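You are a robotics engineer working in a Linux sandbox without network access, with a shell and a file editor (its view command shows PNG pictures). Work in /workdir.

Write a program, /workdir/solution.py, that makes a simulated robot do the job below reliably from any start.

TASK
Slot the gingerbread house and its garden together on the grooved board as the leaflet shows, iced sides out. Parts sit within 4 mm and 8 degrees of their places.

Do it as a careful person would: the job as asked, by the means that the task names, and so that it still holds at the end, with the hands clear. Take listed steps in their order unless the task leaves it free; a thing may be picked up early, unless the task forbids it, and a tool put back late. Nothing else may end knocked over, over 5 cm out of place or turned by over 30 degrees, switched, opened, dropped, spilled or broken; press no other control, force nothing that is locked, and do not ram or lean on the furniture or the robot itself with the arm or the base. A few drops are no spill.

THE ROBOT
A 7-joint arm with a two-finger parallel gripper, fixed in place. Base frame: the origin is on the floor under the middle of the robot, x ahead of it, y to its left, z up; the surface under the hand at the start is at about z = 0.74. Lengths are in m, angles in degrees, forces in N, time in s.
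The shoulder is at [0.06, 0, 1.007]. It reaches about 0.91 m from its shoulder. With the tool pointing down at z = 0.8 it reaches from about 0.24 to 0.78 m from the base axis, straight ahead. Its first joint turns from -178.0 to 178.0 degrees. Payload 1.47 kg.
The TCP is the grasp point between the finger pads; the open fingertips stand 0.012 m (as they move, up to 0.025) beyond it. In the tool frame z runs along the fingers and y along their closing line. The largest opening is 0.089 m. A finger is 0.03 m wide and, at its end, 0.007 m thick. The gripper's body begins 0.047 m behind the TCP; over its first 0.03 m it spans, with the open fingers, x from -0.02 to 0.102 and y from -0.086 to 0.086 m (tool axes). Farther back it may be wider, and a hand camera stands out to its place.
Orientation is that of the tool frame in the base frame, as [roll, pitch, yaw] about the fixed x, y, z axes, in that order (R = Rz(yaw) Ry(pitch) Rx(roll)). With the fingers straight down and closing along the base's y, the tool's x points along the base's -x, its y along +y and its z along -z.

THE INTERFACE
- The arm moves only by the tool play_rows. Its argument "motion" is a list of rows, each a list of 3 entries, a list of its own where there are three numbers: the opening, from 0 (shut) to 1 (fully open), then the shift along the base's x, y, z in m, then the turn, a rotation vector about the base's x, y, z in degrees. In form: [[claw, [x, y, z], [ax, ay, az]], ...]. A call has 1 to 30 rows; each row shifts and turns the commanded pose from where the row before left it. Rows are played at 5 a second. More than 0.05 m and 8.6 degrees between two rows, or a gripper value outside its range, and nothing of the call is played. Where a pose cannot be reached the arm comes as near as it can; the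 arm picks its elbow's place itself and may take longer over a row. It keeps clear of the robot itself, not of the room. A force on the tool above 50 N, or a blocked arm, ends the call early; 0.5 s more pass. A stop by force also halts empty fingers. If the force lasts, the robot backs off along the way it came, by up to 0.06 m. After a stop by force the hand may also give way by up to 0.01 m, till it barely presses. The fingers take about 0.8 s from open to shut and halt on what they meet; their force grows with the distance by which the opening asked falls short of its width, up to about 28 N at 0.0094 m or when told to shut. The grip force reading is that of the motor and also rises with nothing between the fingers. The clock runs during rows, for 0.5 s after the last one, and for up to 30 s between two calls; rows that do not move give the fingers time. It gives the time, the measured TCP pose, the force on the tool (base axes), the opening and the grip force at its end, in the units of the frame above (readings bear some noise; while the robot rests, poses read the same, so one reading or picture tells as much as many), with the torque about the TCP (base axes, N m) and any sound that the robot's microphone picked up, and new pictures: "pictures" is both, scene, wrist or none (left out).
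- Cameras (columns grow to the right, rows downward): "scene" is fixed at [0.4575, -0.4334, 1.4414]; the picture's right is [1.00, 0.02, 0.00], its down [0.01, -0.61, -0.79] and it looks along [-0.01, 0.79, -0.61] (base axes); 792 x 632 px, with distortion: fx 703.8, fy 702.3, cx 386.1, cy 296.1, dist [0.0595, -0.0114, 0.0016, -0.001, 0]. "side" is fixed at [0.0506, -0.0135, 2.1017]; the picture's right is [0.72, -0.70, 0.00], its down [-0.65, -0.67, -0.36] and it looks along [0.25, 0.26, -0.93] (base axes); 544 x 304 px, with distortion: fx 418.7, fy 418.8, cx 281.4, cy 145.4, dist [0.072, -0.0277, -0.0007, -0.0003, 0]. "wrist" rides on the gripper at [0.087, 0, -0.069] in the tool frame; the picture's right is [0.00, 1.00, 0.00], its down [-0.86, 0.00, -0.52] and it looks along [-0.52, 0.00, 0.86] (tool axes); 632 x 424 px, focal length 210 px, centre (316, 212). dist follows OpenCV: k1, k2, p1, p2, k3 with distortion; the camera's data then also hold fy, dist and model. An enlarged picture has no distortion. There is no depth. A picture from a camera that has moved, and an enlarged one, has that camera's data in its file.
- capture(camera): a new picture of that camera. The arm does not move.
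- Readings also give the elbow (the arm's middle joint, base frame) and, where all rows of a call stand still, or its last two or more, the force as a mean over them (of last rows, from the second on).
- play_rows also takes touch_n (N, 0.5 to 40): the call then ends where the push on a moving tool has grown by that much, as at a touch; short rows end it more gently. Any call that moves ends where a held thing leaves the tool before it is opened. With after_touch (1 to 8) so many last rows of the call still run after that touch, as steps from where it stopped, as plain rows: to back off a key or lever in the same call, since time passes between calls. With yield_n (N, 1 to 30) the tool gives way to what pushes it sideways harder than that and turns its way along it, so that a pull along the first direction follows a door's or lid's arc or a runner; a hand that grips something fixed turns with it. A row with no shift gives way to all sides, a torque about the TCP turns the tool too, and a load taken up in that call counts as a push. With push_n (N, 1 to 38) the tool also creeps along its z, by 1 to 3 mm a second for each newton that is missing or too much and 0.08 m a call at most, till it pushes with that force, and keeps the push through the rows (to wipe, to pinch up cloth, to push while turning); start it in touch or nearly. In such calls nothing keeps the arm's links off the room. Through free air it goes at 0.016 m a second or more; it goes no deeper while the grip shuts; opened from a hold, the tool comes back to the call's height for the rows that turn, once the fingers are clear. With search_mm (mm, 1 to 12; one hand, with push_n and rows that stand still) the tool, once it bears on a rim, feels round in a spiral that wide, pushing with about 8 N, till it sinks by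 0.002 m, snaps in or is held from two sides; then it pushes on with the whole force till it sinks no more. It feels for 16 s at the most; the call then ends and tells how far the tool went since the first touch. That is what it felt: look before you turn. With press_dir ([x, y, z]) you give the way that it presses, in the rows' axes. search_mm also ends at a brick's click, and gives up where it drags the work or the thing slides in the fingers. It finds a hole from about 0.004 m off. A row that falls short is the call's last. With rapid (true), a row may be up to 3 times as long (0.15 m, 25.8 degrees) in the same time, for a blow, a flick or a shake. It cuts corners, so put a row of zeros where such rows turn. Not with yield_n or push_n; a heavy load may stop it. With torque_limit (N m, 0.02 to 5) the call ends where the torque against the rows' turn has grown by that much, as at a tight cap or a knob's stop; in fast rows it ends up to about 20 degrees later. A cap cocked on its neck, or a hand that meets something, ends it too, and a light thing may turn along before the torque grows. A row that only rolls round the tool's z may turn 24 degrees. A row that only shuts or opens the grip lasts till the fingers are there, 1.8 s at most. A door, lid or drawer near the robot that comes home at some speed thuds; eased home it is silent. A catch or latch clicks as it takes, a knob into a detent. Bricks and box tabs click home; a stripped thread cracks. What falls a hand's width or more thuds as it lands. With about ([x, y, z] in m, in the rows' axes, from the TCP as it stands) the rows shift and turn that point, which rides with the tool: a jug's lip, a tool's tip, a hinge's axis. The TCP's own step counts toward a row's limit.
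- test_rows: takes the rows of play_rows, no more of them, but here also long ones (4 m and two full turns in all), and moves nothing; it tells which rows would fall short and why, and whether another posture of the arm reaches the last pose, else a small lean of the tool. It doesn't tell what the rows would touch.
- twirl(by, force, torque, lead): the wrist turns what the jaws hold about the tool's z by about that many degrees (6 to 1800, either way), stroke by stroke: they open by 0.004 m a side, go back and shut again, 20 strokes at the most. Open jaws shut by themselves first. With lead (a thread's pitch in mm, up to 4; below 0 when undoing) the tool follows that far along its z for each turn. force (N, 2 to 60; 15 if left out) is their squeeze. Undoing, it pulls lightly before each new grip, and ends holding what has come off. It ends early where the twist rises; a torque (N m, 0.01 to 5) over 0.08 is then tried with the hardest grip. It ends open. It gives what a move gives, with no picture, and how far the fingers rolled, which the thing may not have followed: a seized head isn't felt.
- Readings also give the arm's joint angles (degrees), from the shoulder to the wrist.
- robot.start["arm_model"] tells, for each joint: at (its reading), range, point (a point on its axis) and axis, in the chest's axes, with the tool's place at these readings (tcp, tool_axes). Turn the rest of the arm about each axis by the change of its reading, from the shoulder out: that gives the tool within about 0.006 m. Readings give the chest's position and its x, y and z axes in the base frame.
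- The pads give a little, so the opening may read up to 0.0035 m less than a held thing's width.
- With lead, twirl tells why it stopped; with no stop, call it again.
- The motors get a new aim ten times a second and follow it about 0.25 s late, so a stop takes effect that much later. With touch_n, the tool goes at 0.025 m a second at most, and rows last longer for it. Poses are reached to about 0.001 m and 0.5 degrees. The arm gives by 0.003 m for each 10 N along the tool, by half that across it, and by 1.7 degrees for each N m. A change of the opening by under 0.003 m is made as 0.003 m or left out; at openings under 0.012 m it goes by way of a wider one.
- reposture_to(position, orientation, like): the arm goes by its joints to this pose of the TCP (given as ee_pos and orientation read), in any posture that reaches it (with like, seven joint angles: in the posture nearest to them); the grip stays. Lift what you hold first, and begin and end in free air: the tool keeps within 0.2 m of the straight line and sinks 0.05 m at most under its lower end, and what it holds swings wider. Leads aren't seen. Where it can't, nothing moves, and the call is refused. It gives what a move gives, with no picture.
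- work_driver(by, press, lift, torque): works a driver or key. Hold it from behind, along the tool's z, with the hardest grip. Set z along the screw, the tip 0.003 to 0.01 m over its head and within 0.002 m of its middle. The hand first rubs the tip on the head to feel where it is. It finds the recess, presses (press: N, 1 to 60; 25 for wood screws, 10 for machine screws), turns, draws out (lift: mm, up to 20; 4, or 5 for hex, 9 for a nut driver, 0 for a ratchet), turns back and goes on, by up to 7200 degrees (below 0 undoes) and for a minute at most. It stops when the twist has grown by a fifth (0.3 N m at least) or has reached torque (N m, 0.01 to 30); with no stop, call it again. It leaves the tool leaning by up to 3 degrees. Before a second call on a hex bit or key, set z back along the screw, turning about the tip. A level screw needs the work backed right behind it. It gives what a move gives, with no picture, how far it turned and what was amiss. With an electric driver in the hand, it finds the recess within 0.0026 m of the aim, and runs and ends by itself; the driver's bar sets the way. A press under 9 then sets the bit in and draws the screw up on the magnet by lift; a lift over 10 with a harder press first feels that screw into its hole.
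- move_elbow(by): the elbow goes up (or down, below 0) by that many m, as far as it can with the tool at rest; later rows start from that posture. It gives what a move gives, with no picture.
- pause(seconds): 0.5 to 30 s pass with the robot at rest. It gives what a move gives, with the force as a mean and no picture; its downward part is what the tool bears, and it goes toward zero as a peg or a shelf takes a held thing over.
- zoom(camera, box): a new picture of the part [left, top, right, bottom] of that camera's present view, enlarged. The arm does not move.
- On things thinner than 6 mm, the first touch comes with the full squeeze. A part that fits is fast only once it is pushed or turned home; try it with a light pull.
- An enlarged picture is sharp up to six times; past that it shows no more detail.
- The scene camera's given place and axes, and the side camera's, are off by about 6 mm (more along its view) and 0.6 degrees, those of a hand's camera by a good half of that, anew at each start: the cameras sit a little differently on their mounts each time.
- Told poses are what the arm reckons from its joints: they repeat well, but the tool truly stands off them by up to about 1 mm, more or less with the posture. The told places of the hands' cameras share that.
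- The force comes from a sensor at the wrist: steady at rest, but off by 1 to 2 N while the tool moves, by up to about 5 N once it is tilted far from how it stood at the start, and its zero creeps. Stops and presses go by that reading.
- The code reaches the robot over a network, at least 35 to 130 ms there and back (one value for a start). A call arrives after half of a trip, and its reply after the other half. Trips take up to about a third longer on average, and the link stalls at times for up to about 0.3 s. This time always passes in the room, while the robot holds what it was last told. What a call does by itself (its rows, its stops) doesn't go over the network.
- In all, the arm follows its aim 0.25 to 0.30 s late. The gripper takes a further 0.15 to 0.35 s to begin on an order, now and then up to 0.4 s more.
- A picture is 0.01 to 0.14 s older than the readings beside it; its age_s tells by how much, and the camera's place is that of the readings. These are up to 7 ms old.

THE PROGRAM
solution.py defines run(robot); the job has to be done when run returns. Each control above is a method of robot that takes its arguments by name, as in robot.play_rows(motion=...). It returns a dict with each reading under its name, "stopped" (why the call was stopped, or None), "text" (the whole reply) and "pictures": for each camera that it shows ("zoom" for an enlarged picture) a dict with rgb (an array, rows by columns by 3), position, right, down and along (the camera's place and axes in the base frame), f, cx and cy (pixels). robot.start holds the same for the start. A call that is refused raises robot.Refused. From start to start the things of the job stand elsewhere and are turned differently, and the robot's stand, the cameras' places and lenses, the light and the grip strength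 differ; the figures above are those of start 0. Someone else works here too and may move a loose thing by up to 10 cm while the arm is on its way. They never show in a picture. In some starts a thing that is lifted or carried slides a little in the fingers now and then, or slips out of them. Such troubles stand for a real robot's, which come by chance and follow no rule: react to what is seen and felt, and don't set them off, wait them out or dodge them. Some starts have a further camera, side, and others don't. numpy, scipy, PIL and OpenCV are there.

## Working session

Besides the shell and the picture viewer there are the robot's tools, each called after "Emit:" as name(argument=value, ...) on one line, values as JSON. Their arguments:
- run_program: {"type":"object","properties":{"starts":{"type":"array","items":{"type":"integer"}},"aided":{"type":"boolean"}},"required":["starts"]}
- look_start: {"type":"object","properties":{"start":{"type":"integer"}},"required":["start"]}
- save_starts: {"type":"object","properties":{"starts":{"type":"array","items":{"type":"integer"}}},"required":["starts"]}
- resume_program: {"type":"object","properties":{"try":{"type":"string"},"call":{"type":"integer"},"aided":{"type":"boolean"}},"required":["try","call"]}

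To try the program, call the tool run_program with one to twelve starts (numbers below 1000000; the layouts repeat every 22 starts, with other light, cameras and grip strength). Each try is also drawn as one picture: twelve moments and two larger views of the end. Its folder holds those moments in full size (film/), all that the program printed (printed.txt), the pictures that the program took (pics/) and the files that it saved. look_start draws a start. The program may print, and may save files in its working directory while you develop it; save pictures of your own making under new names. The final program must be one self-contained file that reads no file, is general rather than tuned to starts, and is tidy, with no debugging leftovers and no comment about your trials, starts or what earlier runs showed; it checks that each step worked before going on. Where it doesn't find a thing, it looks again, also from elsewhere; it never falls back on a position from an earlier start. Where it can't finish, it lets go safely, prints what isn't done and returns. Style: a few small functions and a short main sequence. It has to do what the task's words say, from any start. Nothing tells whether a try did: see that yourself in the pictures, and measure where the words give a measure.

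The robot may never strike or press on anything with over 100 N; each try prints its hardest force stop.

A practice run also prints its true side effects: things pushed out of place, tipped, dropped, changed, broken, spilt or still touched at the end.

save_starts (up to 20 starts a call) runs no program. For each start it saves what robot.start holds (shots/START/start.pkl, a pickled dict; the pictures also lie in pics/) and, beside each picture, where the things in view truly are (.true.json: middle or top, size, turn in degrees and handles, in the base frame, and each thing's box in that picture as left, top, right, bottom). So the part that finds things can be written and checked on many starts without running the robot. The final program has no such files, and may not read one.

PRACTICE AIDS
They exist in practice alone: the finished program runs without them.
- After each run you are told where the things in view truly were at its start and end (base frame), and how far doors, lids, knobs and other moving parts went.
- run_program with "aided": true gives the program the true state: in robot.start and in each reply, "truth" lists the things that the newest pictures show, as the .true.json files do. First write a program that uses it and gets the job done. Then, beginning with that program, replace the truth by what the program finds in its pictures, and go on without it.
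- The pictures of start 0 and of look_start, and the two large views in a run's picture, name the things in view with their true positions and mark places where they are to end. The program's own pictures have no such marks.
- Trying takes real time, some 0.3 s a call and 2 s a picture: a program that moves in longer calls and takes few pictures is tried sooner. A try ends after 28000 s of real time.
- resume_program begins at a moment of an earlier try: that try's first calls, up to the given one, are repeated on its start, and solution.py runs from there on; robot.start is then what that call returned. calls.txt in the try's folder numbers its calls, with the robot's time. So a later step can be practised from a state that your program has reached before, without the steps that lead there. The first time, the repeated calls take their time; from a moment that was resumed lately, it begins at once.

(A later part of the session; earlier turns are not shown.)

```bash
cd /workdir && cat src/b_vision.py
```

```text
# ---------------------------------------------------------------- vision

LAYERS = ('icing', 'brown', 'green', 'wood', 'white')       # each is taken to hide those after it
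TABLE_HUE = (-0.2, 0.13)


def ramp(value, low, high):
    return np.clip((value - low) / (high - low), 0, 1)


def hues(rgb):
    """The logarithms of red and of blue over green."""
    smooth = cv2.GaussianBlur(rgb, (0, 0), 0.8) + 4
    return np.log(smooth[..., 0] / smooth[..., 1]), np.log(smooth[..., 2] / smooth[..., 1])


def white_balance(rgb):
    """The gains that bring the table, the bluest large surface in a picture, to its usual colour."""
    red, blue = hues(np.float32(rgb))
    lit = rgb[..., 1] > 50
    table = lit & (blue - red > np.percentile((blue - red)[lit], 90))
    for _ in range(5):
        hue = np.median(red[table]), np.median(blue[table])
        table = lit & (np.hypot(red - hue[0], blue - hue[1]) < 0.06)
    return np.float32(np.exp([TABLE_HUE[0] - hue[0], 0, TABLE_HUE[1] - hue[1]]))


def colour_maps(rgb):
    """How well each pixel fits each material, from 0 to 1."""
    red, blue = hues(rgb)
    brown = ramp(red + 0.6 * blue, 0.02, 0.14) * ramp(red, 0.2, 0.35)
    table = ramp(blue - red, 0.08, 0.26) * ramp(blue, -0.08, 0.02)
    white = (1 - table) * ramp(np.hypot(red, blue), 0.34, 0.2) * ramp(rgb[..., 1], 50, 90)
    return {'brown': brown, 'white': white, 'icing': white, 'table': table * ramp(abs(rgb[..., 1] - 125), 95, 70),
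            'green': ramp(-red - blue, 0.2, 0.55) * ramp(-red, 0.05, 0.2),
            'wood': (1 - brown) * ramp(-blue, 0.12, 0.28) * ramp(red, 0, 0.1)}


class Camera(Thing):
    """How a camera sits on its carrier, and how its colours are put right."""

    def __init__(self, picture, carrier):
        told = np.stack([picture[key] for key in ('right', 'down', 'along', 'position')], 1) * (1, 1, 1, 1000)
        super().__init__('camera', {}, inv(carrier) @ np.vstack([told, (0, 0, 0, 1)]))
        self.gains = white_balance(picture['rgb'])


class View:
    """A picture by a camera that rides on a carrier; blockers are convex solids that hide things from it."""

    def __init__(self, picture, camera, carrier, blockers):
        self.rgb = picture['rgb'] * camera.gains
        self.maps = colour_maps(self.rgb)
        self.focal = np.array([picture['f'], picture.get('fy', picture['f'])])
        self.centre = np.array([picture['cx'], picture['cy']]) - 0.5
        self.radial = picture.get('dist', (0, 0))[:2]
        self.size = np.array(self.rgb.shape[1::-1])
        self.camera, self.carrier, self.blockers = camera, carrier, blockers

    @property
    def pose(self):
        return self.carrier @ self.camera.local

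    def project(self, frame, points):
        """Pixels of points given in a frame; what lies behind the camera falls far outside."""
        seen = moved(inv(self.pose) @ frame, points)
        flat = seen[..., :2] / np.maximum(seen[..., 2:], 1)
        square = np.minimum((flat ** 2).sum(-1, keepdims=True), 1.5)
        return flat * (1 + self.radial[0] * square + self.radial[1] * square ** 2) * self.focal + self.centre

    def facing(self, thing):
        """The direction from a thing to the camera, in the thing's axes."""
        toward = moved(inv(thing.pose), self.pose[:3, 3])
        return toward / norm(toward)

    def covered(self, things=()):
        """Mask of what the hand and these things hide."""
        mask = np.zeros(self.size[::-1], np.uint8)
        solids = [moved(thing.pose, solid) for thing in things for group in thing.solids.values() for solid in group]
        for solid in self.blockers + solids:
            pixels = self.project(np.eye(4), solid.reshape(-1, 3)).clip(-9e4, 9e4)
            cv2.fillConvexPoly(mask, cv2.convexHull(pixels.astype(np.int32)), 1)
        return mask


def sample(image, pixels, border=cv2.BORDER_REPLICATE):
    pixels = pixels.astype(np.float32)
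    return cv2.remap(image, pixels[..., 0], pixels[..., 1], cv2.INTER_LINEAR, borderMode=border)


def contour(view, frame, solid, mask):
    """Paints a prism into the mask. Returns points on its contour and the contour's normals in the picture."""
    corners = view.project(frame, solid)
    if np.abs(corners).max() > 9e3:
        return np.zeros((0, 3)), np.zeros((0, 2))
    count = solid.shape[1]
    i = np.arange(count)
    j = (i + 1) % count
    faces = [corners[0], corners[1, ::-1], *np.stack([corners[0, j], corners[0, i], corners[1, i], corners[1, j]], 1)]
    for face in faces:
        cv2.fillPoly(mask, [np.round(face * 16).astype(np.int32)], 1, shift=4)
    facing = np.array([cv2.contourArea(face.astype(np.float32), True) > 0 for face in faces])
    sides = facing[2:]
    a, b = np.vstack([np.c_[i, j][sides != facing[0]], np.c_[i, j][sides != facing[1]] + count,
                      np.c_[j, j + count][sides != sides[j]]]).T
    corners, solid = corners.reshape(-1, 2), solid.reshape(-1, 3)
    along = corners[b] - corners[a]
    counts = np.minimum((norm(along, axis=1) + 1) // 5, 200).astype(int)
    edge = np.repeat(np.arange(len(a)), counts)
    t = ((np.arange(len(edge)) - np.repeat(np.cumsum(counts) - counts, counts) + 0.5) / counts[edge])[:, None]
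    normals = along[edge, ::-1] * (1, -1) / norm(along[edge], axis=1, keepdims=True)
    return solid[a[edge]] * (1 - t) + solid[b[edge]] * t, normals


def outlines(view, things):
    """Yields (thing, colour, points, pixels, outward normals) where a thing should border on another colour."""
    hidden = view.covered()
    for colour in LAYERS:
        mask = np.zeros_like(hidden)
        found = [(thing, [contour(view, thing.pose, solid, mask) for solid in thing.solids[colour]])
                 for thing in things if colour in thing.solids and (colour != 'icing' or view.facing(thing)[2] > 0.2)]
        blocked = cv2.dilate(hidden, np.ones((7, 7), np.uint8))
        for thing, pieces in found:
            points, normals = (np.vstack(column) for column in zip(*pieces))
            pixels = view.project(thing.pose, points)
            keep = ((pixels > 6) & (pixels < view.size - 7)).all(1)
            if colour == 'brown' and thing.parent is not None and thing.parent.grooves:
                keep &= moved(thing.local, points)[:, 2] > 12                    # a foot is behind rails
            if colour == 'white':
                keep &= points[:, 2] > -1                                        # the board's side may lie in shade
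            points, pixels, normals = points[keep], pixels[keep], normals[keep]
            at = lambda image, shift: image[tuple(np.round(pixels + shift * normals).astype(int).T[::-1])].astype(int)
            outward = (at(mask, -2) - at(mask, 2)) * (1 - at(blocked, 0))
            keep = outward != 0
            if keep.any():
                yield thing, colour, points[keep], pixels[keep], (normals * outward[:, None])[keep]
        hidden |= mask


def find_edges(view, colour, pixels, normals, reach):
    """How far along each normal the colour truly ends, and whether it was seen to."""
    steps = np.arange(-reach - 5, reach + 5.1, 0.5)
    probes = pixels[:, None] + steps[:, None] * normals[:, None]
    fall = cv2.filter2D(sample(view.maps[colour], probes), -1, np.sign(np.arange(6., -7, -1))[None] / 6)
    best = 10 + np.argmax((fall * (1 - 0.3 * (steps / reach) ** 2))[:, 10:-10], 1)
    rows = np.arange(len(pixels))
    window = sample(view.rgb, probes)[rows[:, None], best[:, None] + np.arange(-6, 7)]
    contrast = window[:, :2].mean(1) - window[:, -2:].mean(1)
    slope = np.einsum('nkc,nc->nk', -np.diff(window, axis=1), contrast).clip(0) ** 2
    return steps[best] + slope @ np.arange(-2.75, 3, 0.5) / (slope.sum(1) + 1e-9), fall[rows, best] > 0.35


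def fit(views, things, freedom, reaches=(12, 6, 3)):
    """Moves the things in freedom ({thing: likely x, y, z, rx, ry, rz}) till the outlines meet the pictures.

    Returns for each thing the share of its outline that was met; of a hidden thing, 0.4."""
    first = {thing: thing.local for thing in freedom}
    scale = np.concatenate([np.array(likely, float) for likely in freedom.values()])
    free = scale > 0
    watched = [thing for thing in things if thing in freedom or thing.parent in freedom]

    def errors(guess, matches):
        steps = np.zeros(len(scale))
        steps[free] = guess * scale[free]
        for thing, step in zip(freedom, steps.reshape(-1, 6)):
            thing.local = first[thing] @ pose(*step)
        return [((view.project(thing.pose, points) - goals) * normals).sum(1)
                for view, thing, points, goals, normals in matches]

    def costs(guess, matches, softness):
        miss = np.concatenate(errors(guess, matches) + [np.zeros(0)]) / softness
        return np.r_[np.sign(miss) * np.sqrt(np.log1p(miss ** 2)), guess * 1.5]

    guess = np.zeros(free.sum())
    for reach in reaches:
        matches, expected, met = [], dict.fromkeys(things, 0), dict.fromkeys(things, 0)
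        for view in views:
            for thing, colour, points, pixels, normals in outlines(view, things):
                if thing in watched:
                    unit = max(1, 0.85 * view.focal[0] / norm((thing.pose - view.pose)[:3, 3]))      # a pixel, or a mm
                    shift, seen = find_edges(view, colour, pixels, normals, reach * unit)
                    shift += 0.45 * unit * (colour == 'brown')                  # its rim is too dark to count
                    goals = pixels + shift[:, None] * normals
                    matches.append((view, thing, points[seen], goals[seen], normals[seen] / unit))
                    expected[thing] += len(points)
        guess = least_squares(costs, guess, args=(matches, max(0.7, reach / 5)), max_nfev=10).x
        for match, miss in zip(matches, errors(guess, matches)):
            met[match[1]] += (np.abs(miss) < 1.5).sum()
    return {thing: (met[thing] + 4) / (expected[thing] + 10) for thing in watched}


def clues(family):
    """Flat layers (colour, height, points) of a thing and its riders, and of the bare table round it."""
    root = family[0]
    layers = {}
    for thing in family:
        for colour, points in thing.points.items():
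            points = moved(inv(root.pose) @ thing.pose, points)
            points = points[(points[:, 2] < 140) & ((points[:, 2] > 0) | (colour != 'brown'))]
            band = np.ceil(points[:, 2] / 20)
            for level in np.unique(band):
                layers.setdefault((colour, level), []).append(points[band == level])
    found = [(colour, root.pose[2, 3] + np.vstack(group)[:, 2].mean(), np.vstack(group)[:, :2])
             for (colour, _), group in layers.items()]
    ring = np.vstack([np.linspace(a, b, 15) for a, b in zip(root.surround, root.surround[1:])])
    return found + [('table', TABLE_Z, ring)]


def level_grid(centre, radius, cell):
    span = np.arange(-radius, radius, cell)
    return np.concatenate(np.meshgrid(centre[0] + span, centre[1] + span, [0]), axis=2)


def survey_map(views, images, weights, grid, height):
    """The weighted mean, over the views, of what their images show at a level grid."""
    pixels = [view.project(pose(z=height), grid) for view in views]
    total = sum(sample(i * w, p, cv2.BORDER_CONSTANT) for i, w, p in zip(images, weights, pixels))
    return total / (0.3 + sum(sample(w, p, cv2.BORDER_CONSTANT) for w, p in zip(weights, pixels)))


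def search(family, views, centre, radius, cell, known):
    """Tries every place and heading on the table round centre, passing over what is known. Gives the best pose."""
    layers = clues(family)
    half = int(max(norm(points, axis=1).max() for _, _, points in layers) / cell) + 2
    grid = level_grid(centre, radius + half * cell, cell)
    clear = [1 - view.covered(known).astype(np.float32) for view in views]
    evidence = [survey_map(views, [view.maps[colour] for view in views], clear, grid, z) for colour, z, _ in layers]
    best = (0, family[0].pose)
    for heading in range(0, 360, 5):
        scores = {}
        for (colour, _, points), layer in zip(layers, evidence):
            kernel = np.zeros((2 * half + 1, 2 * half + 1), np.float32)
            cells = np.round(points @ pose(rz=heading)[:2, :2].T / cell).astype(int) + half
            np.add.at(kernel, tuple(cells.T[::-1]), 1 / len(points))
            scores.setdefault(colour, []).append(cv2.filter2D(layer, -1, kernel, borderType=cv2.BORDER_CONSTANT))
        total = np.prod([np.mean(group, 0) + 0.3 * (colour == 'green') for colour, group in scores.items()], 0)
        total *= norm(grid[..., :2] - centre[:2], axis=2) < radius
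        at = np.unravel_index(total.argmax(), total.shape)
        if total[at] > best[0]:
            best = (total[at], pose(*grid[at][:2], family[0].pose[2, 3], rz=heading))
    return best[1]


def stray(view, known, corners):
    """A map of gingerbread that nothing known explains: 1 there, -1 elsewhere, 0 where it cannot be told."""
    pixels = np.dstack(np.meshgrid(*map(np.arange, view.size)))
    rays = np.insert((pixels - view.centre) / view.focal, 2, 1, axis=2) @ view.pose[:3, :3].T
    edges = np.insert(corners, 2, TABLE_Z, 1) - view.pose[:3, 3]
    sides = np.cross(edges, np.roll(edges, -1, 0))
    on_top = (rays @ sides.T * (sides @ edges.mean(0)) > 0).all(2)                # the floor may be brown too
    blocked = cv2.dilate(view.covered(known), np.ones((5, 5), np.uint8))
    return np.minimum(2 * view.maps['brown'] - 1, on_top) * (1 - blocked)


def sightings(views, maps, centre):
    """Places where the views' maps agree on stray gingerbread, the largest first."""
    grid = level_grid(centre, 600, 6)
    heights = TABLE_Z + np.arange(6, 180, 12)
    maps = [cv2.dilate(image, np.ones((5, 5), np.uint8)) for image in maps]      # so that mere slivers meet too
    votes = np.array([sum(sample(image, view.project(pose(z=z), grid), cv2.BORDER_CONSTANT)
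                          for view, image in zip(views, maps)) - (z - TABLE_Z) / 400 for z in heights])
    score = cv2.GaussianBlur((votes.max(0) - 1.2).clip(0), (0, 0), 3)
    while score.max() > 0.04:
        at = np.unravel_index(score.argmax(), score.shape)
        yield grid[at] + (0, 0, heights[votes[:, at[0], at[1]].argmax()])
        score *= norm(grid - grid[at], axis=2) > 100


def surface(part):
    """Points strewn over a part's brown surface, about its middle, with their normals."""
    random = np.random.default_rng(0)
    outline, half = np.array(OUTLINES[part.kind], float), part.cloud[:, 1].max()
    along = np.roll(outline, -1, 0) - outline
    rim = np.vstack([np.linspace((*a, *step), (*a + step, *step), round(norm(step) * half / 2), endpoint=False)
                     for a, step in zip(outline, along) if 'icing' not in part.solids or a[1] + step[1] / 2 < 42])
    outward = rim[:, :1:-1] * (1, -1) * np.sign(cv2.contourArea(np.float32(outline), True))
    spots = [np.c_[np.insert(rim[:, :2], 1, random.uniform(-half, half, len(rim)), 1), np.insert(outward, 1, 0, 1)]]
    spots += [[(x, side * half, z, 0, side, 0) for x, z in inside(outline, 2)] for side in (1, -1)]
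    spots = random.choice(np.vstack(spots), 300, replace=False)
    return spots[:, :3] - part.middle, spots[:, 3:] / norm(spots[:, 3:], axis=1, keepdims=True)


def coverage(points, normals, turns, places, views, maps):
    """How much stray gingerbread a surface covers at each of many poses, less what else it covers."""
    spread, total = points @ turns.transpose(0, 2, 1) + places[:, None], 0
    for view, image in zip(views, maps):
        toward = np.einsum('ni,nij->nj', view.pose[:3, 3] - places, turns)
        areas = (toward @ normals.T).clip(0) / norm(toward, axis=1, keepdims=True) ** 3
        total += (areas * sample(image, view.project(np.eye(4), spread), cv2.BORDER_CONSTANT)).sum(1)
    return total


def filled(part, at, views, maps):
    """The share of what a part would cover at a pose that the maps show to be gingerbread."""
    covered = functools.partial(coverage, *surface(part), at[None, :3, :3], moved(at, [part.middle]), views)
    return covered([image.clip(0) for image in maps])[0] / (covered([np.ones_like(image) for image in maps])[0] + 1e-9)


def tumble(part, views, maps, centre):
    """Tries a part every way round near centre. Gives a few distinct poses that cover most stray gingerbread."""
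    random = np.random.default_rng(0)
    points, normals = surface(part)

    def judge(turns, places):
        places[:, 2] = np.maximum(places[:, 2], TABLE_Z - (turns[:, 2] @ points.T).min(1))
        return coverage(points, normals, turns, places, views, maps)

    angles = random.uniform(-180, 180, (3000, 3))
    angles[:2000, :2] = random.choice((-90, 0, 90, 180), (2000, 2))
    turns = Rotation.from_euler('yxz', angles, degrees=True).as_matrix()
    places = centre + random.normal(size=(3000, 3)) * (15, 15, 30)
    scores = judge(turns, places)
    for size in np.geomspace(14, 1.5, 7):
        for _ in range(6 + int(40 / size)):
            steps = random.normal(size=(len(scores), 6)) * size * random.random((len(scores), 1))
            new = Rotation.from_rotvec(steps[:, 3:], degrees=True).as_matrix() @ turns, places + steps[:, :3]
            new_scores = judge(*new)
            better = new_scores > scores
            turns[better], places[better], scores[better] = new[0][better], new[1][better], new_scores[better]
        best = np.argsort(-scores)[:int(0.55 * len(scores))]
        turns, places, scores = turns[best], places[best], scores[best]
    distinct = []
    for turn, place in zip(turns, places):
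        at = np.vstack([np.c_[turn, place - turn @ part.middle], (0, 0, 0, 1)])
        if all(max(apart(at, other)) > 12 for other in distinct):
            distinct.append(at)
    return distinct[:8]


def lookalikes(part):
    """The turns about its middle after which a part fills about the same space."""
    if part.kind == 'chimney':
        turns = [pose(rx=rx) @ pose(ry=ry) @ pose(rz=rz) for rx, ry in ((0, 0), (0, 90), (0, 180), (0, 270), (90, 0), (270, 0))
                 for rz in (0, 90)]
    else:
        turns = [pose(rx=180), pose(ry=180), pose(rz=180)]
    return [pose(*part.middle) @ turn @ pose(*-part.middle) for turn in turns]


def iced_behind(part, views, others):
    """How much the views speak for the icing being on a part's +y face; below zero, they speak for its -y face."""
    patch = np.stack(np.meshgrid(np.arange(-30, 30, 0.5), 0, np.arange(22, 60, 0.5)), -1)[0]
    evidence = 0
    for view in views:
        toward = moved(inv(part.pose), view.pose[:3, 3]) - part.middle
        side = np.sign(toward[1])
        pixels = view.project(part.pose, patch + (0, side * THICK / 2, 0))
        before = [other for other in others if moved(inv(part.pose) @ other.pose, other.middle)[1] * side > 0]
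        clear = sample(1 - cv2.dilate(view.covered(before), np.ones((9, 9), np.uint8)), pixels, cv2.BORDER_CONSTANT) > 0
        if clear.any():
            green = sample(view.rgb[..., 1], pixels)[clear]
            iced = (green > 1.5 * np.median(green)).mean()
            evidence += side * (iced - 0.045) * clear.mean() * (toward[1] / norm(toward)) ** 2
    return evidence
```

```bash
cd /workdir && cat src/c_arm.py src/d_table.py
```

```text
# ---------------------------------------------------------------- the arm

SHOULDER = np.array([60, 0, 1007])
STRETCH = 632                           # the most that is asked of the arm, from shoulder to wrist
OPEN, TIP = 89, 24.5                    # the jaws' largest opening; shut fingertips beyond the TCP
HOVER = 55                              # how far over a grip the hand looks at a part
DOWN, UP = pose(rx=180), np.array([0, 0, 1])


class Trouble(Exception):
    """The job cannot go on."""


class Mishap(Exception):
    """A move went wrong, and may be tried again."""


def tip_at(opening):
    """How far the fingertips stand beyond the TCP; they swing on an arc."""
    return math.sqrt(52 ** 2 - (opening / 2 - 10) ** 2) - 27


def hand_boxes(opening):
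    """The hand as boxes (x0, x1, y0, y1, z0, z1) in the tool frame; the last two are its camera."""
    half, tip, link = opening / 2, tip_at(opening), 55 + 0.35 * opening
    finger = [(-16, 16, half, half + 7, tip - 40, tip), (-8, 8, half + 7, half + 14, -14, tip - 10),
              (-14, 14, half, half + 17, -47, -14)]
    return np.array(finger + [(x0, x1, -y1, -y0, z0, z1) for x0, x1, y0, y1, z0, z1 in finger] + [
        (-7, 7, -link, link, -65, -38), (-27, 27, -53, 53, -70, -48), (-38, 38, -53, 53, -150, -70),
        (-58, -35, -20, 20, -120, -82), (-45, 45, -45, 45, -300, -150),
        (37, 90, -7, 7, -135, -90), (76, 110, -13, 13, -100, -66)])


def posture(tools):
    """How far the arm is stretched, and how far its last joint is rolled, at these poses."""
    x, y, z = np.einsum('...i,...ij->j...', tools[..., :3, 3] - 247 * tools[..., :3, 2] - SHOULDER, tools[..., :3, :3])
    return np.hypot(z, np.hypot(x, y) - 76), np.degrees(np.arctan2(y, x))


def hang(tool, opening):
    """How far the hand's lowest point lies under the TCP."""
    boxes = hand_boxes(opening)
    return -np.minimum(boxes[:, ::2] * tool[2, :3], boxes[:, 1::2] * tool[2, :3]).sum(1).min()


def clearance(tool, opening, cloud, floor=TABLE_Z):
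    """The gap, up to 30, between the hand or the wrist joint and the nearest of the points, or the table."""
    boxes = hand_boxes(opening)
    points = moved(inv(tool), cloud)
    near = points[(np.abs(points - (25, 0, -140)) < (115, 116, 195)).all(1), None]
    gaps = norm(np.maximum(boxes[:, ::2] - near, near - boxes[:, 1::2]).clip(0), axis=2)
    roll = math.radians(posture(tool)[1])
    wrist = moved(tool, (-76 * math.cos(roll), -76 * math.sin(roll), -247))
    wrist_gap = norm(cloud - wrist, axis=1).min(initial=wrist[2] - TABLE_Z) - 58
    return min(gaps.min(initial=30), tool[2, 3] - hang(tool, opening) - floor, wrist_gap)


def upward(tool):
    """The direction that is most nearly up and square to the fingers' closing line."""
    up = np.cross(tool[:3, 1], np.cross(UP, tool[:3, 1]))
    return up / norm(up)


def way_up(tool, up=UP):
    """A pose, and those on the way out from it: first in this direction, then straight up."""
    return [shifted(tool, min(step, HOVER) * up + max(step - HOVER, 0) * UP) for step in range(0, 170, 12)]


def within_reach(tool, pivot):
    """The pose, leant toward the robot about a point of the tool frame as far as the reach needs."""
    pivot = moved(tool, pivot)
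    axis = np.cross(pivot - SHOULDER, UP)
    for _ in range(120):
        if posture(tool)[0] <= STRETCH:
            break
        tool = turned(tool, 0.5 * axis / norm(axis), pivot)
    return tool


def to_polar(tool):
    """Bearing, radius and height of a pose, with its roll and its two leans as seen from the first joint."""
    x, y, z = tool[:3, 3] - SHOULDER * (1, 1, 0)
    bearing = math.degrees(math.atan2(y, x))
    axes = (pose(rz=-bearing) @ tool @ DOWN)[:3, :3]
    return np.array([bearing, math.hypot(x, y), z, *Rotation.from_matrix(axes).as_euler('zyx', degrees=True)])


def from_polar(bearing, radius, z, roll=0, lean_in=0, lean_aside=0):
    return (pose(*SHOULDER[:2], rz=bearing) @ pose(radius, 0, z, rx=lean_aside) @ pose(ry=lean_in) @ pose(rz=roll)
            @ DOWN)


def crossing(start, end, height, pivot):
    """A straight way from above one pose to above another, on which the hand never rolls past its stop."""
    a, b = to_polar(start), to_polar(end)
    count = math.ceil(max(norm((end - start)[:2, 3]) / 30, *np.abs(b - a)[3:] / (7, 5, 5), 1))
    poses = []
    for t in np.linspace(0, 1, count + 1):
        bearing, radius = to_polar(shifted(start, (end - start)[:3, 3] * t))[:2]
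        radius = max(radius, min(a[1], b[1], 450))
        poses.append(within_reach(from_polar(bearing, radius, height, *(a + (b - a) * t)[3:]), pivot))
    return poses


def rows_through(start, poses, opening):
    """The rows of a motion through the poses, rounded as the robot takes them, and the poses that they lead to."""
    rows, aims = [], [start]
    for goal in poses:
        shift, turn = (goal - aims[-1])[:3, 3].round(1), turn_between(aims[-1], goal).round(1)
        rows.append([round(opening / OPEN, 2), (shift / 1000).tolist(), turn.tolist()])
        aims.append(shifted(turned(aims[-1], turn, aims[-1][:3, 3]), shift))
    return rows, aims


class Arm:
    """Moves the hand, keeps track of the pose it was last told to take, and takes the pictures."""

    def __init__(self, robot):
        self.robot, self.opening = robot, 30
        self.load = False               # whether it carries something
        self.hand = Thing('hand', {}, np.eye(4))
        self.take(robot.start)
        self.aim = self.hand.pose
        pictures = robot.start['pictures']
        self.cameras = {'wrist': Camera(pictures['wrist'], self.aim), 'scene': Camera(pictures['scene'], np.eye(4))}

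    def take(self, reading):
        self.hand.local = pose(*np.multiply(reading['ee_pos'], 1000), *reading['orientation'])
        self.width, self.joints = reading['width'] * 1000, reading['joint angles']
        self.gripping = self.width > 3 and reading['grasp_force'] > 2

    def follow(self, poses, settle=2, **options):
        """Goes through the poses. Returns False if something stopped the hand on the way."""
        poses = list(poses)
        poses += [poses[-1] if poses else self.aim] * settle
        for first in range(0, len(poses), 30):
            rows, aims = rows_through(self.aim, poses[first:first + 30], self.opening)
            reading = self.robot.play_rows(motion=rows, **options)
            self.take(reading)
            self.aim = aims[-1]
            stopped = reading['stopped'] or 'out of reach' * ('out of reach' in reading['text'])
            if 'line' in stopped:
                passed = [p for a, b in zip(aims, aims[1:]) for p in line(a, b, 0.25)]
                self.aim = min(passed, key=lambda p: sum(apart(p, self.hand.pose)))
            elif stopped:
                self.aim = self.hand.pose
            if self.load and not self.gripping:
                self.load = False
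                raise Mishap('it slipped out of the fingers')
            if stopped:
                return False
        return True

    def move(self, goal, step=10, **options):
        return self.follow(line(self.aim, goal, step), **options)

    def press(self, poses, force, **options):
        """Goes through the poses, at whatever height keeps up a downward force."""
        self.follow(poses, settle=0, push_n=force, press_dir=[0, 0, -1], **options)
        self.aim = raised(self.hand.pose, -0.55 * force)                        # the arm gives by that much

    def set_jaws(self, opening):
        self.opening = min(opening, OPEN)
        if not self.follow([], settle=3):
            self.follow([], settle=3)

    def glide(self, goal, pivot=(0, 0, TIP), step=10, **options):
        """A straight move, leaning where the reach needs it."""
        return self.through([within_reach(stop, pivot) for stop in line(self.aim, goal, step)], **options)

    def through(self, stops, **options):
        return self.follow([p for a, b in zip([self.aim] + stops, stops) for p in line(a, b, 45)], **options)

    def route(self, start, goal, height, pivot=(0, 0, TIP)):
        """Up to the height, across, and down to the goal."""
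        height = max(height, start[2, 3], goal[2, 3])
        up, down = ([within_reach(stop, pivot) for stop in line(end, raised(end, height - end[2, 3]), 30)]
                    for end in (start, goal))
        return up + crossing(start, goal, height, pivot)[1:-1] + down[::-1] + [within_reach(goal, pivot)]

    def travel(self, goal, height, pivot=(0, 0, TIP)):
        if not self.through(self.route(self.aim, goal, height, pivot)):
            self.reposture()
            if not self.through(self.route(self.aim, goal, height, pivot)):
                raise Mishap('the hand was stopped on its way')
        drift = (self.hand.pose - self.aim)[:3, 3]                              # the reckoning is put right by it
        self.aim = shifted(self.aim, drift - 0.75 * drift.clip(-1, 1))

    def can_go(self, first, second):
        """Whether the arm can get to one pose and from there to another."""
        stops = [self.route(a, b, max(a[2, 3], b[2, 3]) + 60) for a, b in ((self.aim, first), (first, second))]
        poses = [way[int(i)] for way in stops for i in np.linspace(0, len(way) - 1, 15)]
        return 'would fall short' not in self.robot.test_rows(motion=rows_through(self.aim, poses, self.opening)[0])

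    def reposture(self):
        """Goes high up and brings the arm back to its usual posture, as far as that can be done."""
        bearing, _, height, roll = to_polar(self.aim)[:4]
        goal = from_polar(bearing, 490, max(height, 1080), np.clip(roll, -150, 150))
        angles = Rotation.from_matrix(goal[:3, :3]).as_euler('xyz', degrees=True)
        if not self.through(self.route(self.aim, goal, 1080)):
            with contextlib.suppress(self.robot.Refused):
                self.take(self.robot.move_elbow(by=0.3))
            self.through(self.route(self.aim, goal, 1080))
        with contextlib.suppress(self.robot.Refused):
            self.take(self.robot.reposture_to(position=(goal[:3, 3] / 1000).tolist(), orientation=angles.tolist(),
                                              like=[bearing, 0, 0, 110, 0, 50, -roll]))
            self.aim = self.hand.pose

    def untwist(self):
        """Puts the posture right, should a move have flipped the wrist or swung the shoulder round."""
        if abs(self.joints[4]) > 90 or self.joints[5] < -20 or abs(self.joints[2]) > 100:
            self.reposture()

    def view(self, camera, picture):
        blockers = [moved(self.hand.pose, box(*limits)) for limits in hand_boxes(self.width)]
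        if camera == 'wrist':
            return View(picture, self.cameras[camera], self.hand.pose, blockers[:-2])
        return View(picture, self.cameras[camera], np.eye(4), blockers)

    def look(self, camera='wrist'):
        return self.view(camera, self.robot.capture(camera=camera)['pictures'][camera])

    def look_closely(self, camera, point, span):
        """An enlarged picture that shows span mm round the point, as far as the camera's view goes."""
        whole = self.view(camera, self.robot.start['pictures'][camera])
        middle = whole.project(np.eye(4), point)
        size = whole.size * np.clip(span * whole.focal[1] / norm(point - whole.pose[:3, 3]) / whole.size[1], 1 / 6, 0.9)
        corner = np.clip(middle - size / 2, 0, whole.size - size)
        limits = [int(value) for value in (*corner, *(corner + size))]
        return self.view(camera, self.robot.zoom(camera=camera, box=limits)['pictures']['zoom'])


# ---------------------------------------------------------------- what stands where

SEEN = 0.45                             # a thing is there if this share of its outline is met
CLEAR = 0.65                            # and surely so, if this share is
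FIXED = (0, 0, 0, 0, 0, 0)
STAND_ERROR = (6, 6, 10, 0.6, 0.6, 0.6)


class Table:
    """The things found so far, and the corners of the table's top."""

    def __init__(self, arm):
        self.arm, self.things = arm, []
        self.board = make_board()
        self.corners = self.walls = np.zeros((0, 3))

    def family(self, root):
        return [root] + [thing for thing in self.things if thing.parent is root]

    def others(self, *left_out):
        return [thing for thing in self.things if thing not in left_out]

    def parts(self, *left_out):
        return [thing for thing in self.others(*left_out) if 'brown' in thing.solids]

    def holders(self):
        return [thing for thing in self.things if thing.grooves]

    def cloud(self, near, *left_out, radius=330):
        points = np.vstack([self.walls] + [moved(thing.pose, thing.cloud) for thing in self.others(*left_out)])
        return points[norm(points[:, :2] - near[:2, 3], axis=1) < radius]

    def top(self):
        return max([TABLE_Z + 140] + [moved(thing.pose, thing.cloud)[:, 2].max()
                                      for thing in self.things if thing.name != 'leaflet'])

    def go_to(self, goal):
        """Brings the empty hand to a pose, over the top of everything."""
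        self.arm.travel(goal, self.top() + 30 + max(hang(tool, self.arm.opening) for tool in (self.arm.aim, goal)))

    def overview(self, bearing, spread, radius=450):
        """Pictures of the table from high up, to both sides of the bearing."""
        side = 1 if to_polar(self.arm.aim)[0] > bearing else -1
        views = []
        for offset in (side * spread, 0, -side * spread):
            self.arm.travel(from_polar(bearing + offset, radius, 1050, lean_in=5 - radius / 10), 1050)
            views.append(self.arm.look())
        return views

    def look_round(self, point, span=None, spread=130):
        """Pictures of a point from four sides; with a span, enlarged ones."""
        bearing, radius = to_polar(pose(*point))[:2]
        height = self.top() + 90
        cloud = self.cloud(pose(*point), radius=600)
        views = []
        for aside, out in ((spread, 0), (0, 0.7 * spread), (-spread, 0), (0, -0.7 * spread)):
            for inward in (110, 160, 210, 260):
                reach = np.clip(radius + out - inward, 330, 620)
                eye = from_polar(bearing + math.degrees(aside / radius) * (1.4 - inward / 275), reach, height,
                                 lean_in=max(out / 7 - 18, (300 - reach) / 5))
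                if clearance(eye, self.arm.opening, cloud) > 29:
                    break
            self.arm.through(self.arm.route(self.arm.aim, eye, height))
            views.append(self.arm.look_closely('wrist', point, span) if span else self.arm.look())
        return views

    def recognise(self, root, views, centre, radius, freedom=()):
        """Searches the pictures for a thing that stands on the table. Tells whether its outline is truly there."""
        family, before = self.family(root), root.local
        passed_over = self.others(*family)
        small = root.name == 'chimney'
        for _ in range(3 if small else 1):
            found, fits = search(family, views, centre, radius, min(5 if small else 8, radius / 25), passed_over), []
            for turn in (0, 45, 90, 135) if small else (0,):
                root.local = found @ pose(rz=turn)
                met = fit(views, self.things, {root: (8, 8, 0, 0, 0, 20 if small else 6), **dict(freedom)},
                          (8, 5, 3) if small else (14, 7, 4, 3))
                fits.append((np.median(list(met.values())), root.local))
            share, root.local = max(fits, key=lambda tried: tried[0])
            if share > SEEN:
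                return True
            passed_over.append(Thing('decoy', root.solids, root.pose))
        root.local = before
        return False

    def find(self, family, views, centre, radius, freedom=()):
        """Adds a thing, looking again from other places until it is found."""
        self.things = self.others(*family) + family
        for elsewhere in ((45, 330), (15, 450), (65, 400), None):
            if self.recognise(family[0], views, centre, radius, freedom):
                return
            if elsewhere:
                views = self.overview(to_polar(pose(*centre))[0], *elsewhere)
        raise Trouble(f'the {family[0].name} was not found')

    def map_top(self, views):
        """Finds the corners of the table's top, and takes there to be walls at its far edges."""
        grid = level_grid(self.board.pose[:3, 3], 900, 10)
        clear = [1 - view.covered(self.things).astype(np.float32) for view in views]
        bare = survey_map(views, [view.maps['table'] for view in views], clear, grid, TABLE_Z) > 0.45
        _, patches = cv2.connectedComponents(cv2.morphologyEx(np.uint8(bare), cv2.MORPH_OPEN, np.ones((5, 5), np.uint8)))
        things = self.cloud(self.board.pose, radius=900)[:, :2]
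        beside = patches[cKDTree(things).query(grid[..., :2], distance_upper_bound=40)[0] < 40]
        points = np.vstack([grid[np.isin(patches, beside[beside > 0]), :2], things])
        self.corners = cv2.boxPoints(cv2.minAreaRect(points.astype(np.float32)))
        self.walls = np.array([(*foot, z) for a, b in zip(self.corners, np.roll(self.corners, -1, 0))
                               if a[0] * b[1] > a[1] * b[0] for foot in np.linspace(a, b, int(norm(b - a) / 25))
                               for z in range(TABLE_Z, 1300, 25)])

    def survey(self):
        """Finds everything, and measures on the board how the cameras truly sit."""
        arm, board = self.arm, self.board
        first = [arm.view(camera, arm.robot.start['pictures'][camera]) for camera in arm.cameras]
        mount = {arm.cameras['wrist']: (4, 4, 5, 0.5, 0.5, 0.5)}
        board.local = search([board], first, (450, 0), 750, 8, [])
        views = self.overview(to_polar(board.pose)[0], 30)
        scene = arm.look('scene')
        self.find([board], views + [scene], board.pose[:3, 3], 300, {**mount, arm.cameras['scene']: STAND_ERROR})
        bearing, radius = to_polar(board.pose)[:2]
        near = []
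        for roll in (-120, -40, 40, 120):
            arm.travel(from_polar(bearing, radius - 30, 930, roll), 930)
            near.append(arm.look())
        fit(views + near, [board], {board: (8, 8, 0.7, 0.2, 0.2, 4), **mount}, (12, 6, 3, 3))
        centre = board.pose[:3, 3]
        for rack in RACKS:
            self.find(make_rack(*rack), views, centre, 560)
        self.find([make_leaflet()], views, centre, 400)
        self.find([make_part('chimney', pose(z=TABLE_Z))], views, centre, 650)
        roots = {thing: FIXED for thing in self.things if thing.parent is None}
        fit([scene], self.things, {arm.cameras['scene']: STAND_ERROR, **roots}, (16, 8, 3, 3))
        self.map_top(views + near)

    def measure(self, thing, views):
        """Fits a thing, and what it stands in, to pictures. Gives the share of its outline that was met."""
        before = {member: member.local for member in (thing.parent, thing) if member}
        share, best = 0, before
        for reaches in ((3, 3), (12, 6, 3)):
            met = fit(views, self.things, {member: member.slack for member in before}, reaches)[thing]
            if met > share * 1.15:
                share, best = met, {member: member.local for member in before} if met > SEEN else before
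            for member in before:
                member.local = before[member]
        for member in before:
            member.local = best[member]
        return share

    def track(self, thing):
        """Measures a thing from where the hand is. If it is gone, finds it anew and returns False."""
        views = [self.arm.look()]
        root = thing.parent or thing
        if self.measure(thing, views) > SEEN:
            return True
        if root.grooves and self.measure(root, views) < SEEN:
            self.find(self.family(root), views, root.pose[:3, 3], 130)
        elif not thing.grooves and filled(thing, thing.pose, views, [views[0].maps['brown']]) > 0.7:
            return True                         # seen edge on, a part shows little of its outline
        elif not thing.grooves and (thing.slack != FLAT or not self.recognise(thing, views, thing.pose[:3, 3], 130)):
            self.locate(thing)
        return False

    def confirm(self, part):
        """Takes a close look. Tells whether a part is about where it is thought to be, and measures it if so."""
        views = self.look_round(moved(part.pose, part.middle), part.span, 110)
        part.slack = LOOSE
        if self.measure(part, views) < CLEAR:
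            return False
        settle(part, self.holders())
        return True

    def best_fit(self, part, views, guesses):
        """The share of its outline that is met, and the pose, where a part fits best near one of the guesses."""
        before, fits = part.pose, []
        for guess in guesses:
            part.hand_over(part.parent, guess)
            fits.append((fit(views, self.things, {part: (6, 4, 4, 5, 5, 5)}, (16, 8, 4))[part], part.pose))
        part.hand_over(part.parent, before)
        return max(fits, key=lambda tried: tried[0])

    def explain(self, part, views, maps, place, guesses):
        """The share of its outline that is met, and the pose, where a part best explains what is seen at a place."""
        slid = [guess @ pose(x) for guess in guesses for x in (0, -12, 12) if norm(moved(guess, part.middle) - place) < 90]
        share, found = self.best_fit(part, views, slid + tumble(part, views, maps, place))
        other = self.best_fit(part, views, [found @ turn for turn in lookalikes(part)])
        share, found = other if other[0] > share + 0.03 else (share, found)
        twin = any(norm(moved(thing.pose, part.middle) - moved(found, part.middle)) < 15
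                   for thing in self.others(part) if thing.name == part.name)
        return share if filled(part, found, views, maps) > 0.12 and not twin else 0, found

    def locate(self, part, *guesses):
        """Finds a part, whichever way it lies; the guesses are poses that it may well have. Gives the wide views."""
        guesses = [part.pose, *guesses]
        known = self.others(part, *self.holders())
        for centre, spread in ((moved(part.pose, part.middle), 130), (self.board.pose[:3, 3], 280)):
            views = self.look_round(centre, None, spread)
            maps = [stray(view, known, self.corners) for view in views]
            places = list(itertools.islice(sightings(views, maps, centre), 3))
            fits = [self.explain(part, views, maps, place, guesses) for place in places]
            for (share, rough), place in sorted(zip(fits, places), key=lambda tried: -tried[0][0]):
                if self.identify(part, known, moved(rough, part.middle) if share else place, [rough] + guesses):
                    return views
        for guess in guesses:                   # it may be all but hidden among the others
            part.hand_over(None, guess)
            if self.confirm(part):
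                return views
        self.things.remove(part)
        raise Trouble(f'the {part.name} was not found again')

    def identify(self, part, known, place, guesses):
        """Takes a close look at what lies at a place. Tells whether it is the part, and measures it if so."""
        views = self.look_round(place, part.span)
        share, found = self.explain(part, views, [stray(view, known, self.corners) for view in views], place, guesses)
        if share < CLEAR:
            return False
        before = part.pose
        part.hand_over(None, found)
        if part.kind in ONE_SIDED:
            unturned = min(apart(before, found @ pose(rz=turn))[1] for turn in (0, 180)) < 20
            if iced_behind(part, views, self.parts(part)) > 0.025 * unturned * (found[:3, 1] @ before[:3, 1]):
                part.local = found @ pose(rz=180)
        settle(part, self.holders())
        return True

    def review(self, parts, views):
        """Finds anew those of the parts that the views show to have been pushed or knocked away."""
        for part in parts:
            share = fit(views, self.things, {part: (0.1,) * 6}, (4,))[part]
            better, guess = self.best_fit(part, views, [part.pose @ pose(x) for x in (0, -20, 20)])
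            gone, pushed = share < 0.3 and better < SEEN, better > share + 0.15 and max(apart(guess, part.pose)) > 5
            if (gone or pushed) and not self.confirm(part):
                self.locate(part, guess)
```

```bash
cd /workdir && cat src/e_plan.py
```

```text
# ---------------------------------------------------------------- grips, and where they can lead

Grip = collections.namedtuple('Grip', 'cost tool width opening edgewise')       # tool: its pose in the part's frame
Spot = collections.namedtuple('Spot', 'parent local depth')                     # depth: how far a part goes in there
GROOVE = 12                             # the depth of a spot between rails
HOOKED = 10                             # and of one in the gables' hooks
STAND = 14                              # a roof's lean when it is stood in the hooks
PINCHES = {                             # across which axis, width and middle there, starts and length of usable edge
    'gable': (0, 75.6, 0, [89.5], 8), 'short tree': (0, 49, 0, [27], 7), 'tall tree': (0, 52, 0, [26], 8),
    'wall': (2, 78, 39, [-60, -35, -10, 20, 45], 20), 'roof': (2, 85, 42.5, [-60, -35, -10, 20, 45], 25),
    'fence': (0, 64, 0, [17], 13), 'dog': (0, 60, 2, [37], 9)}


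def roof_pose(side, lean):
    """A roof in the board's frame with its foot in the hooks of one side, leaning inward."""
    up_slope = THICK * math.sin(math.radians(45 - lean)) / math.sqrt(2)
    corner = pose(0, up_slope - HOOK[0], HOOK[1] + up_slope)
    return HOUSE @ pose(rz=90 * side) @ corner @ pose(rx=-lean) @ pose(y=-THICK / 2)


STEPS = (('window gable', HOUSE @ pose(y=42, rz=180), GROOVE),        # part, its place, how deep it goes in
         ('door gable', HOUSE @ pose(y=-42), GROOVE),
         ('wall', HOUSE @ pose(x=-42, rz=-90), 100),
         ('wall', HOUSE @ pose(x=42, rz=90), 100),
         ('roof', roof_pose(-1, 45), HOOKED),
         ('roof', roof_pose(1, 45), HOOKED),
         ('chimney', HOUSE @ pose(y=25, z=131.4), 10),
         ('short tree', pose(98, 45), GROOVE),
         ('tall tree', pose(98, 45, rz=90), 67),
         ('fence', pose(-105, -80), GROOVE),
         ('fence', pose(15, -80), GROOVE),
         ('dog', pose(100, -50), GROOVE))


def alike(part):
    """The turns that leave a part looking as it did."""
    if part.kind == 'roof':
        return [np.eye(4), pose(z=85, ry=180)]
    return [np.eye(4)] + [pose(rz=180)] * (part.kind not in (*ONE_SIDED, 'dog'))


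def leant(matrix, lean):
    """A pose leant toward -y within the play of a groove."""
    return matrix @ pose(z=6.5, rx=lean) @ pose(z=-6.5 + abs(lean) / 16)


def face_grips(kind):
    """Grips on a part's faces, from all round its rim."""
    for heading, tilt in itertools.product((0, 90) if kind == 'chimney' else (0,), range(-180, 180, 10)):
        solid = moved(pose(rz=-heading), make_part(kind, np.eye(4)).solids['brown'][0])
        outline = solid[0, :, ::2] if heading == 0 else [(-12, 0), (12, 0), (12, 42), (-12, 42)]
        width = np.ptp(solid[..., 1])
        face = np.insert(inside(outline, 2), 1, 0, 1)
        axes = pose(ry=tilt) @ DOWN
        x, _, z = moved(inv(axes), face).T
        slides = np.arange(0, 45, 2)[:, None] * (axes[2] if abs(tilt) <= 50 else (0, 0, -1, 0))
        for shift in range(-140, 141, 5 if abs(tilt) <= 50 else 10):
            under = np.abs(x - slides[:, :1] - shift) < 16
            for overlap in (18, 20, 23, 26, 30, 36, 43, 50) * under[0].any().item():
                tip = z[under[0]].min() + overlap
                held = under & (z - slides[:, 2:3] < tip)
                reserve = 2 * (held.sum(1) > 30).sum()                 # how far the part may slide and still be held
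                if held[0].sum() > 70:
                    lever = (face[held[0]].mean(0) - face.mean(0)) @ pose(ry=round(tilt / 101) * 90)[:3, 0]
                    cost = (lever / 15) ** 2 + (200 / held[0].sum()) ** 2 + (45 / reserve) ** 2
                    yield Grip(cost, pose(rz=heading) @ axes @ pose(shift, 0, tip - TIP), width, width + 20, False)


def edge_grips(kind):
    """Grips on two edges of a part that lies flat, with the fingertips as deep as its lower face."""
    axis, width, middle, places, length = PINCHES[kind]
    pad = np.array([(x, 0, tip_at(width) - z) for x in range(-15, 16) for z in range(20)])
    for side, pitch, place in itertools.product((1, -1), range(-60, 61, 5), places):
        frame = shifted(np.eye(4), np.eye(3)[axis] * middle)
        frame[:3, 0], frame[:3, 2] = np.eye(3)[2 - axis], (0, side, 0)
        frame[:3, 1] = np.cross(frame[:3, 2], frame[:3, 0])
        x, _, z = moved(pose(ry=pitch), pad).T
        first = x[z > z.max() - THICK].min()
        shallow = z.max() - z[x <= first + length].max()
        tool = frame @ pose(place - first, 0, THICK / 2 - z.max(), ry=pitch)
        yield Grip(40 + axis * (place / 30) ** 2 / 2 + 2 * shallow ** 2, tool, width, min(width + 12, OPEN), True)


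@functools.cache
def grips(kind):
    found = [*face_grips(kind), *(edge_grips(kind) if kind in PINCHES else ())]
    return found + [grip._replace(tool=grip.tool @ pose(rz=180)) for grip in found]


def awkwardness(tools):
    stretch, roll = posture(raised(tools, 12))
    tilt = np.degrees(np.arccos(-tools[..., 2, 2].clip(-1, 1)))
    strains = (tilt / 28, (stretch - 600) / 20, (170 + 2 * tilt - stretch) / 20, (np.abs(roll) - 130) / 15)
    possible = (tilt < 66) & (125 + 1.4 * tilt < stretch) & (stretch < STRETCH) & (np.abs(roll) < 160)
    return np.where(possible, sum(strain.clip(0) ** 2 for strain in strains), np.inf)


def crowding(tools, opening, cloud):
    """The cost of how narrowly the hand passes things at these poses."""
    gap = 10
    for tool in tools:
        gap = min(gap, clearance(tool, opening, cloud))
        if gap < 3:
            return math.inf
    return (10 - gap) ** 2 / 8


def pose_of(spot):
    return spot.local if spot.parent is None else spot.parent.pose @ spot.local


def left_at(part, spot):
    return flattened(part, spot.local) if spot.parent is None else pose_of(spot)


def moves(table, part, at, spots):
    """Yields the ways to bring a part from a pose to one of the spots, best first: grip, tool pose there, spot."""
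    leans = (0, 8, -8) if at[2, 2] > 0.98 and part.kind != 'chimney' else (0,)
    picks = [(grip._replace(cost=grip.cost + abs(lean) / 2, opening=grip.opening + abs(lean) * grip.tool[2, 3] / 29), frame)
             for lean in leans for frame in [leant(at, lean)] for grip in grips(part.kind)
             if frame[2, :3] @ grip.tool[:3, 2] < -0.4 and not (grip.edgewise and abs(frame[2, 1]) < 0.75)]
    tools = np.array([grip.tool for grip, _ in picks]).reshape(-1, 4, 4)
    starts = np.array([frame for _, frame in picks]).reshape(-1, 4, 4) @ tools
    ends = np.array([pose_of(spot) for spot in spots]).reshape(-1, 1, 4, 4) @ tools
    costs = [grip.cost for grip, _ in picks] + awkwardness(starts) + awkwardness(ends)
    costs[np.outer([spot.depth > GROOVE for spot in spots], [grip.edgewise for grip, _ in picks]) > 0] = math.inf
    around = functools.cache(lambda j: table.cloud(pose_of(spots[j]), part))
    here = table.cloud(at, part)
    with_part = np.vstack([here, moved(at, part.cloud)])

    @functools.cache
    def at_start(i):
        grip = picks[i][0]
        if any(max(apart(grip.tool, other.tool)) < 9 for other in part.missed):
            return math.inf
        if grip.edgewise:
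            return crowding(way_up(raised(starts[i], 5), upward(starts[i])), grip.opening, here)
        cost = crowding(way_up(raised(starts[i], 2), upward(starts[i])), grip.opening, with_part)
        return cost + (cost < math.inf and crowding(way_up(starts[i]), grip.width, here) / 4)

    queue = sorted((costs[j, i], False, j, i) for j, i in np.argwhere(costs < math.inf))
    while queue:
        cost, checked, j, i = heapq.heappop(queue)
        grip = picks[i][0]
        if checked:
            yield grip, starts[i], spots[j]
            continue
        way = way_up(raised(ends[j, i], 5 * grip.edgewise))
        cost += crowding(way[:1], grip.width, around(j))
        if cost < math.inf:
            cost += at_start(i)
        if cost < math.inf:
            cost += crowding(way, min(grip.opening, grip.width + 12), around(j))
        if cost < math.inf:
            heapq.heappush(queue, (cost, True, j, i))


def entries(table, part, place, depth):
    """The spots at which a part may be set down to end at its place."""
    if part.kind == 'roof':
        place = roof_pose(np.sign(place[0, 3] - HOUSE[0, 3]), STAND)
    if part.kind == 'fence':
        place = leant(place, 4)                 # away from the eaves
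    return [Spot(table.board, place @ turn, depth) for turn in alike(part)]


def stands(table, part, turns):
    """Spots in free grooves, for a part that is turned in its plane by one of these angles."""
    spots = []
    for thing, turn in itertools.product(table.holders(), turns):
        others = cKDTree(table.cloud(thing.pose, part, thing))
        corners = moved(pose(ry=turn), part.solids['brown'][0][0])
        foot = corners[corners[:, 2] < corners[:, 2].min() + 5]
        standing = pose(-foot[:, 0].mean(), 0, -foot[:, 2].min(), ry=turn)
        for (groove, room), heading, lean in itertools.product(thing.grooves, (0, 180), (-5, 5)):
            spot = Spot(thing, leant(groove @ pose(rz=heading), lean) @ standing, GROOVE)
            if np.ptp(foot[:, 0]) < 2 * room and others.query(moved(pose_of(spot), part.cloud[::3]))[0].min() > 10:
                spots.append(spot)
    return spots


def beds(table, part, leans, turn=0):
    """Spots on the bare table, for a part that is turned so in its plane and leans by one of these angles."""
    size = norm(part.cloud - part.middle, axis=1).max()
    things = cKDTree(table.cloud(table.board.pose, part, radius=900)[:, :2])
    places = level_grid(SHOULDER, 750, 20)[..., :2].reshape(-1, 2).astype(float)
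    room = np.minimum(things.query(places)[0], [cv2.pointPolygonTest(table.corners, p, True) - 15 for p in places]) - size
    worth = np.where(room > 0, np.minimum(room, 60) - np.abs(norm(places - SHOULDER[:2], axis=1) - 530) / 4, -np.inf)
    chosen = []
    while len(chosen) < 10 and worth.max() > -60:
        chosen.append(places[worth.argmax()])
        worth[norm(places - chosen[-1], axis=1) < 70] = -np.inf
    spots = []
    for place, lean, heading in itertools.product(chosen, leans, range(0, 360, 30)):
        lying = pose(rx=lean, rz=heading) @ pose(ry=turn) @ pose(*-part.middle)
        spots.append(Spot(None, shifted(lying, (*place, TABLE_Z - moved(lying, part.cloud)[:, 2].min())), 0))
    return spots


def stages(table, part, place, depth):
    """Yields groups of spots, from the part's place back to those that only bring it a step nearer."""
    yield entries(table, part, place, depth)
    yield beds(table, part, [0]) if part.kind == 'chimney' else stands(table, part, [0] + [180] * (part.kind == 'roof'))
    if part.kind in ('wall', 'roof'):
        yield stands(table, part, (90, -90))
    yield beds(table, part, (90, -90))
    if part.kind != 'chimney':                  # one that stands on its side is leant over and let lie down
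        yield beds(table, part, (30, -30), math.degrees(math.atan2(-part.pose[2, 0], part.pose[2, 2])))


def intruders(part, at, cloud):
    """How many of the points lie well within a part at a pose."""
    points = moved(inv(at), cloud)
    points = points[(np.abs(points - part.middle) < (80, part.cloud[:, 1].max() - 1, 70)).all(1)]
    return sum(cv2.pointPolygonTest(np.float32(OUTLINES[part.kind]), point, True) > 2 for point in points[:, ::2].tolist())


def is_free(table, part, way, *left_out):
    """Whether a part can pass through these poses without running into anything."""
    cloud = table.cloud(part.pose, part, *left_out)
    return max(intruders(part, at, cloud) for at in way) <= intruders(part, part.pose, cloud) + 1


def plan(table, part, place, depth):
    """The best move to the part's place, or else to a spot from which it can be gripped better; None if it has none."""
    if not is_free(table, part, line(part.pose, raised(part.pose, 150), 4), *table.holders()):
        return None
    nearer = []
    for spots in stages(table, part, place, depth):
        tried = []
        for grip, start, spot in itertools.islice(moves(table, part, part.pose, spots), 300):
            if sum(spot is other for other in tried) >= (1 if nearer else 6):
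                continue
            tried.append(spot)
            if (not nearer or any(next(moves(table, part, left_at(part, spot), group), None) for group in nearer)) \
                    and table.arm.can_go(start, pose_of(spot) @ grip.tool):
                return grip, start, spot
        nearer.append(spots)
    return None


def room(table, part, at):
    """The gap, up to 12, that the hand can keep when it grips a part that lies at a pose."""
    cloud = table.cloud(at, part)
    tools = at @ np.array([grip.tool for grip in grips(part.kind)])
    costs = awkwardness(tools) + [grip.cost + 99 * (part.kind in PINCHES and not grip.edgewise) for grip in grips(part.kind)]
    return max([min(12, clearance(raised(tools[i], 5), grips(part.kind)[i].opening, cloud, TABLE_Z - 10)) - costs[i] / 4
                for i in np.argsort(costs)[:48:3]])


def drags(table, part):
    """The poses to which a lying part can be slid in a straight line, those with the most room first."""
    things = cKDTree(table.cloud(part.pose, part, radius=500)[:, :2])
    margin = lambda at: cv2.pointPolygonTest(table.corners, moved(at, part.middle)[:2].tolist(), True)
    found = []
    for heading in range(0, 360, 10):
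        at = part.pose
        for distance in range(20, 250, 20):
            before, at = at, shifted(at, pose(rz=heading)[:3, 0] * 20)
            if things.query(moved(at, part.cloud[::3])[:, :2])[0].min() > 5:
                at = flattened(part, at)
            if margin(at) < min(80, margin(before)) or not is_free(table, part, line(before, at, 4)):
                break
            found.append((distance / 50 - room(table, part, at), at))
    return [at for _, at in sorted(found, key=lambda option: option[0])]


def plan_drag(table, part):
    """Where shut fingertips can press on a lying part to slide it out into the open, and the pose it will then have."""
    face = part.middle + (0, math.copysign(part.cloud[:, 1].max(), part.pose[2, 1]), 0)
    axes = np.array([pose(rz=bearing) @ pose(ry=tilt) @ pose(rz=roll - bearing) @ DOWN @ pose(z=-TIP)
                     for tilt in (0, 20, 40) for bearing in range(0, 360, 45 if tilt else 360) for roll in range(0, 360, 30)])
    cloud = table.cloud(part.pose, part, radius=500)
    for end in drags(table, part)[:10]:
        first, last = (shifted(axes, moved(at, face) + (0, 0, 8)) for at in (part.pose, end))
        costs = awkwardness(first) + awkwardness(last)
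        for i in np.argsort(costs)[:np.isfinite(costs).sum()]:
            way = [*way_up(first[i]), *line(first[i], last[i], 25), *way_up(last[i])]
            if all(clearance(tool, 10, cloud) > 5 for tool in way):
                return first[i], end
    raise Trouble(f'there is no way to get at the {part.name}')
```

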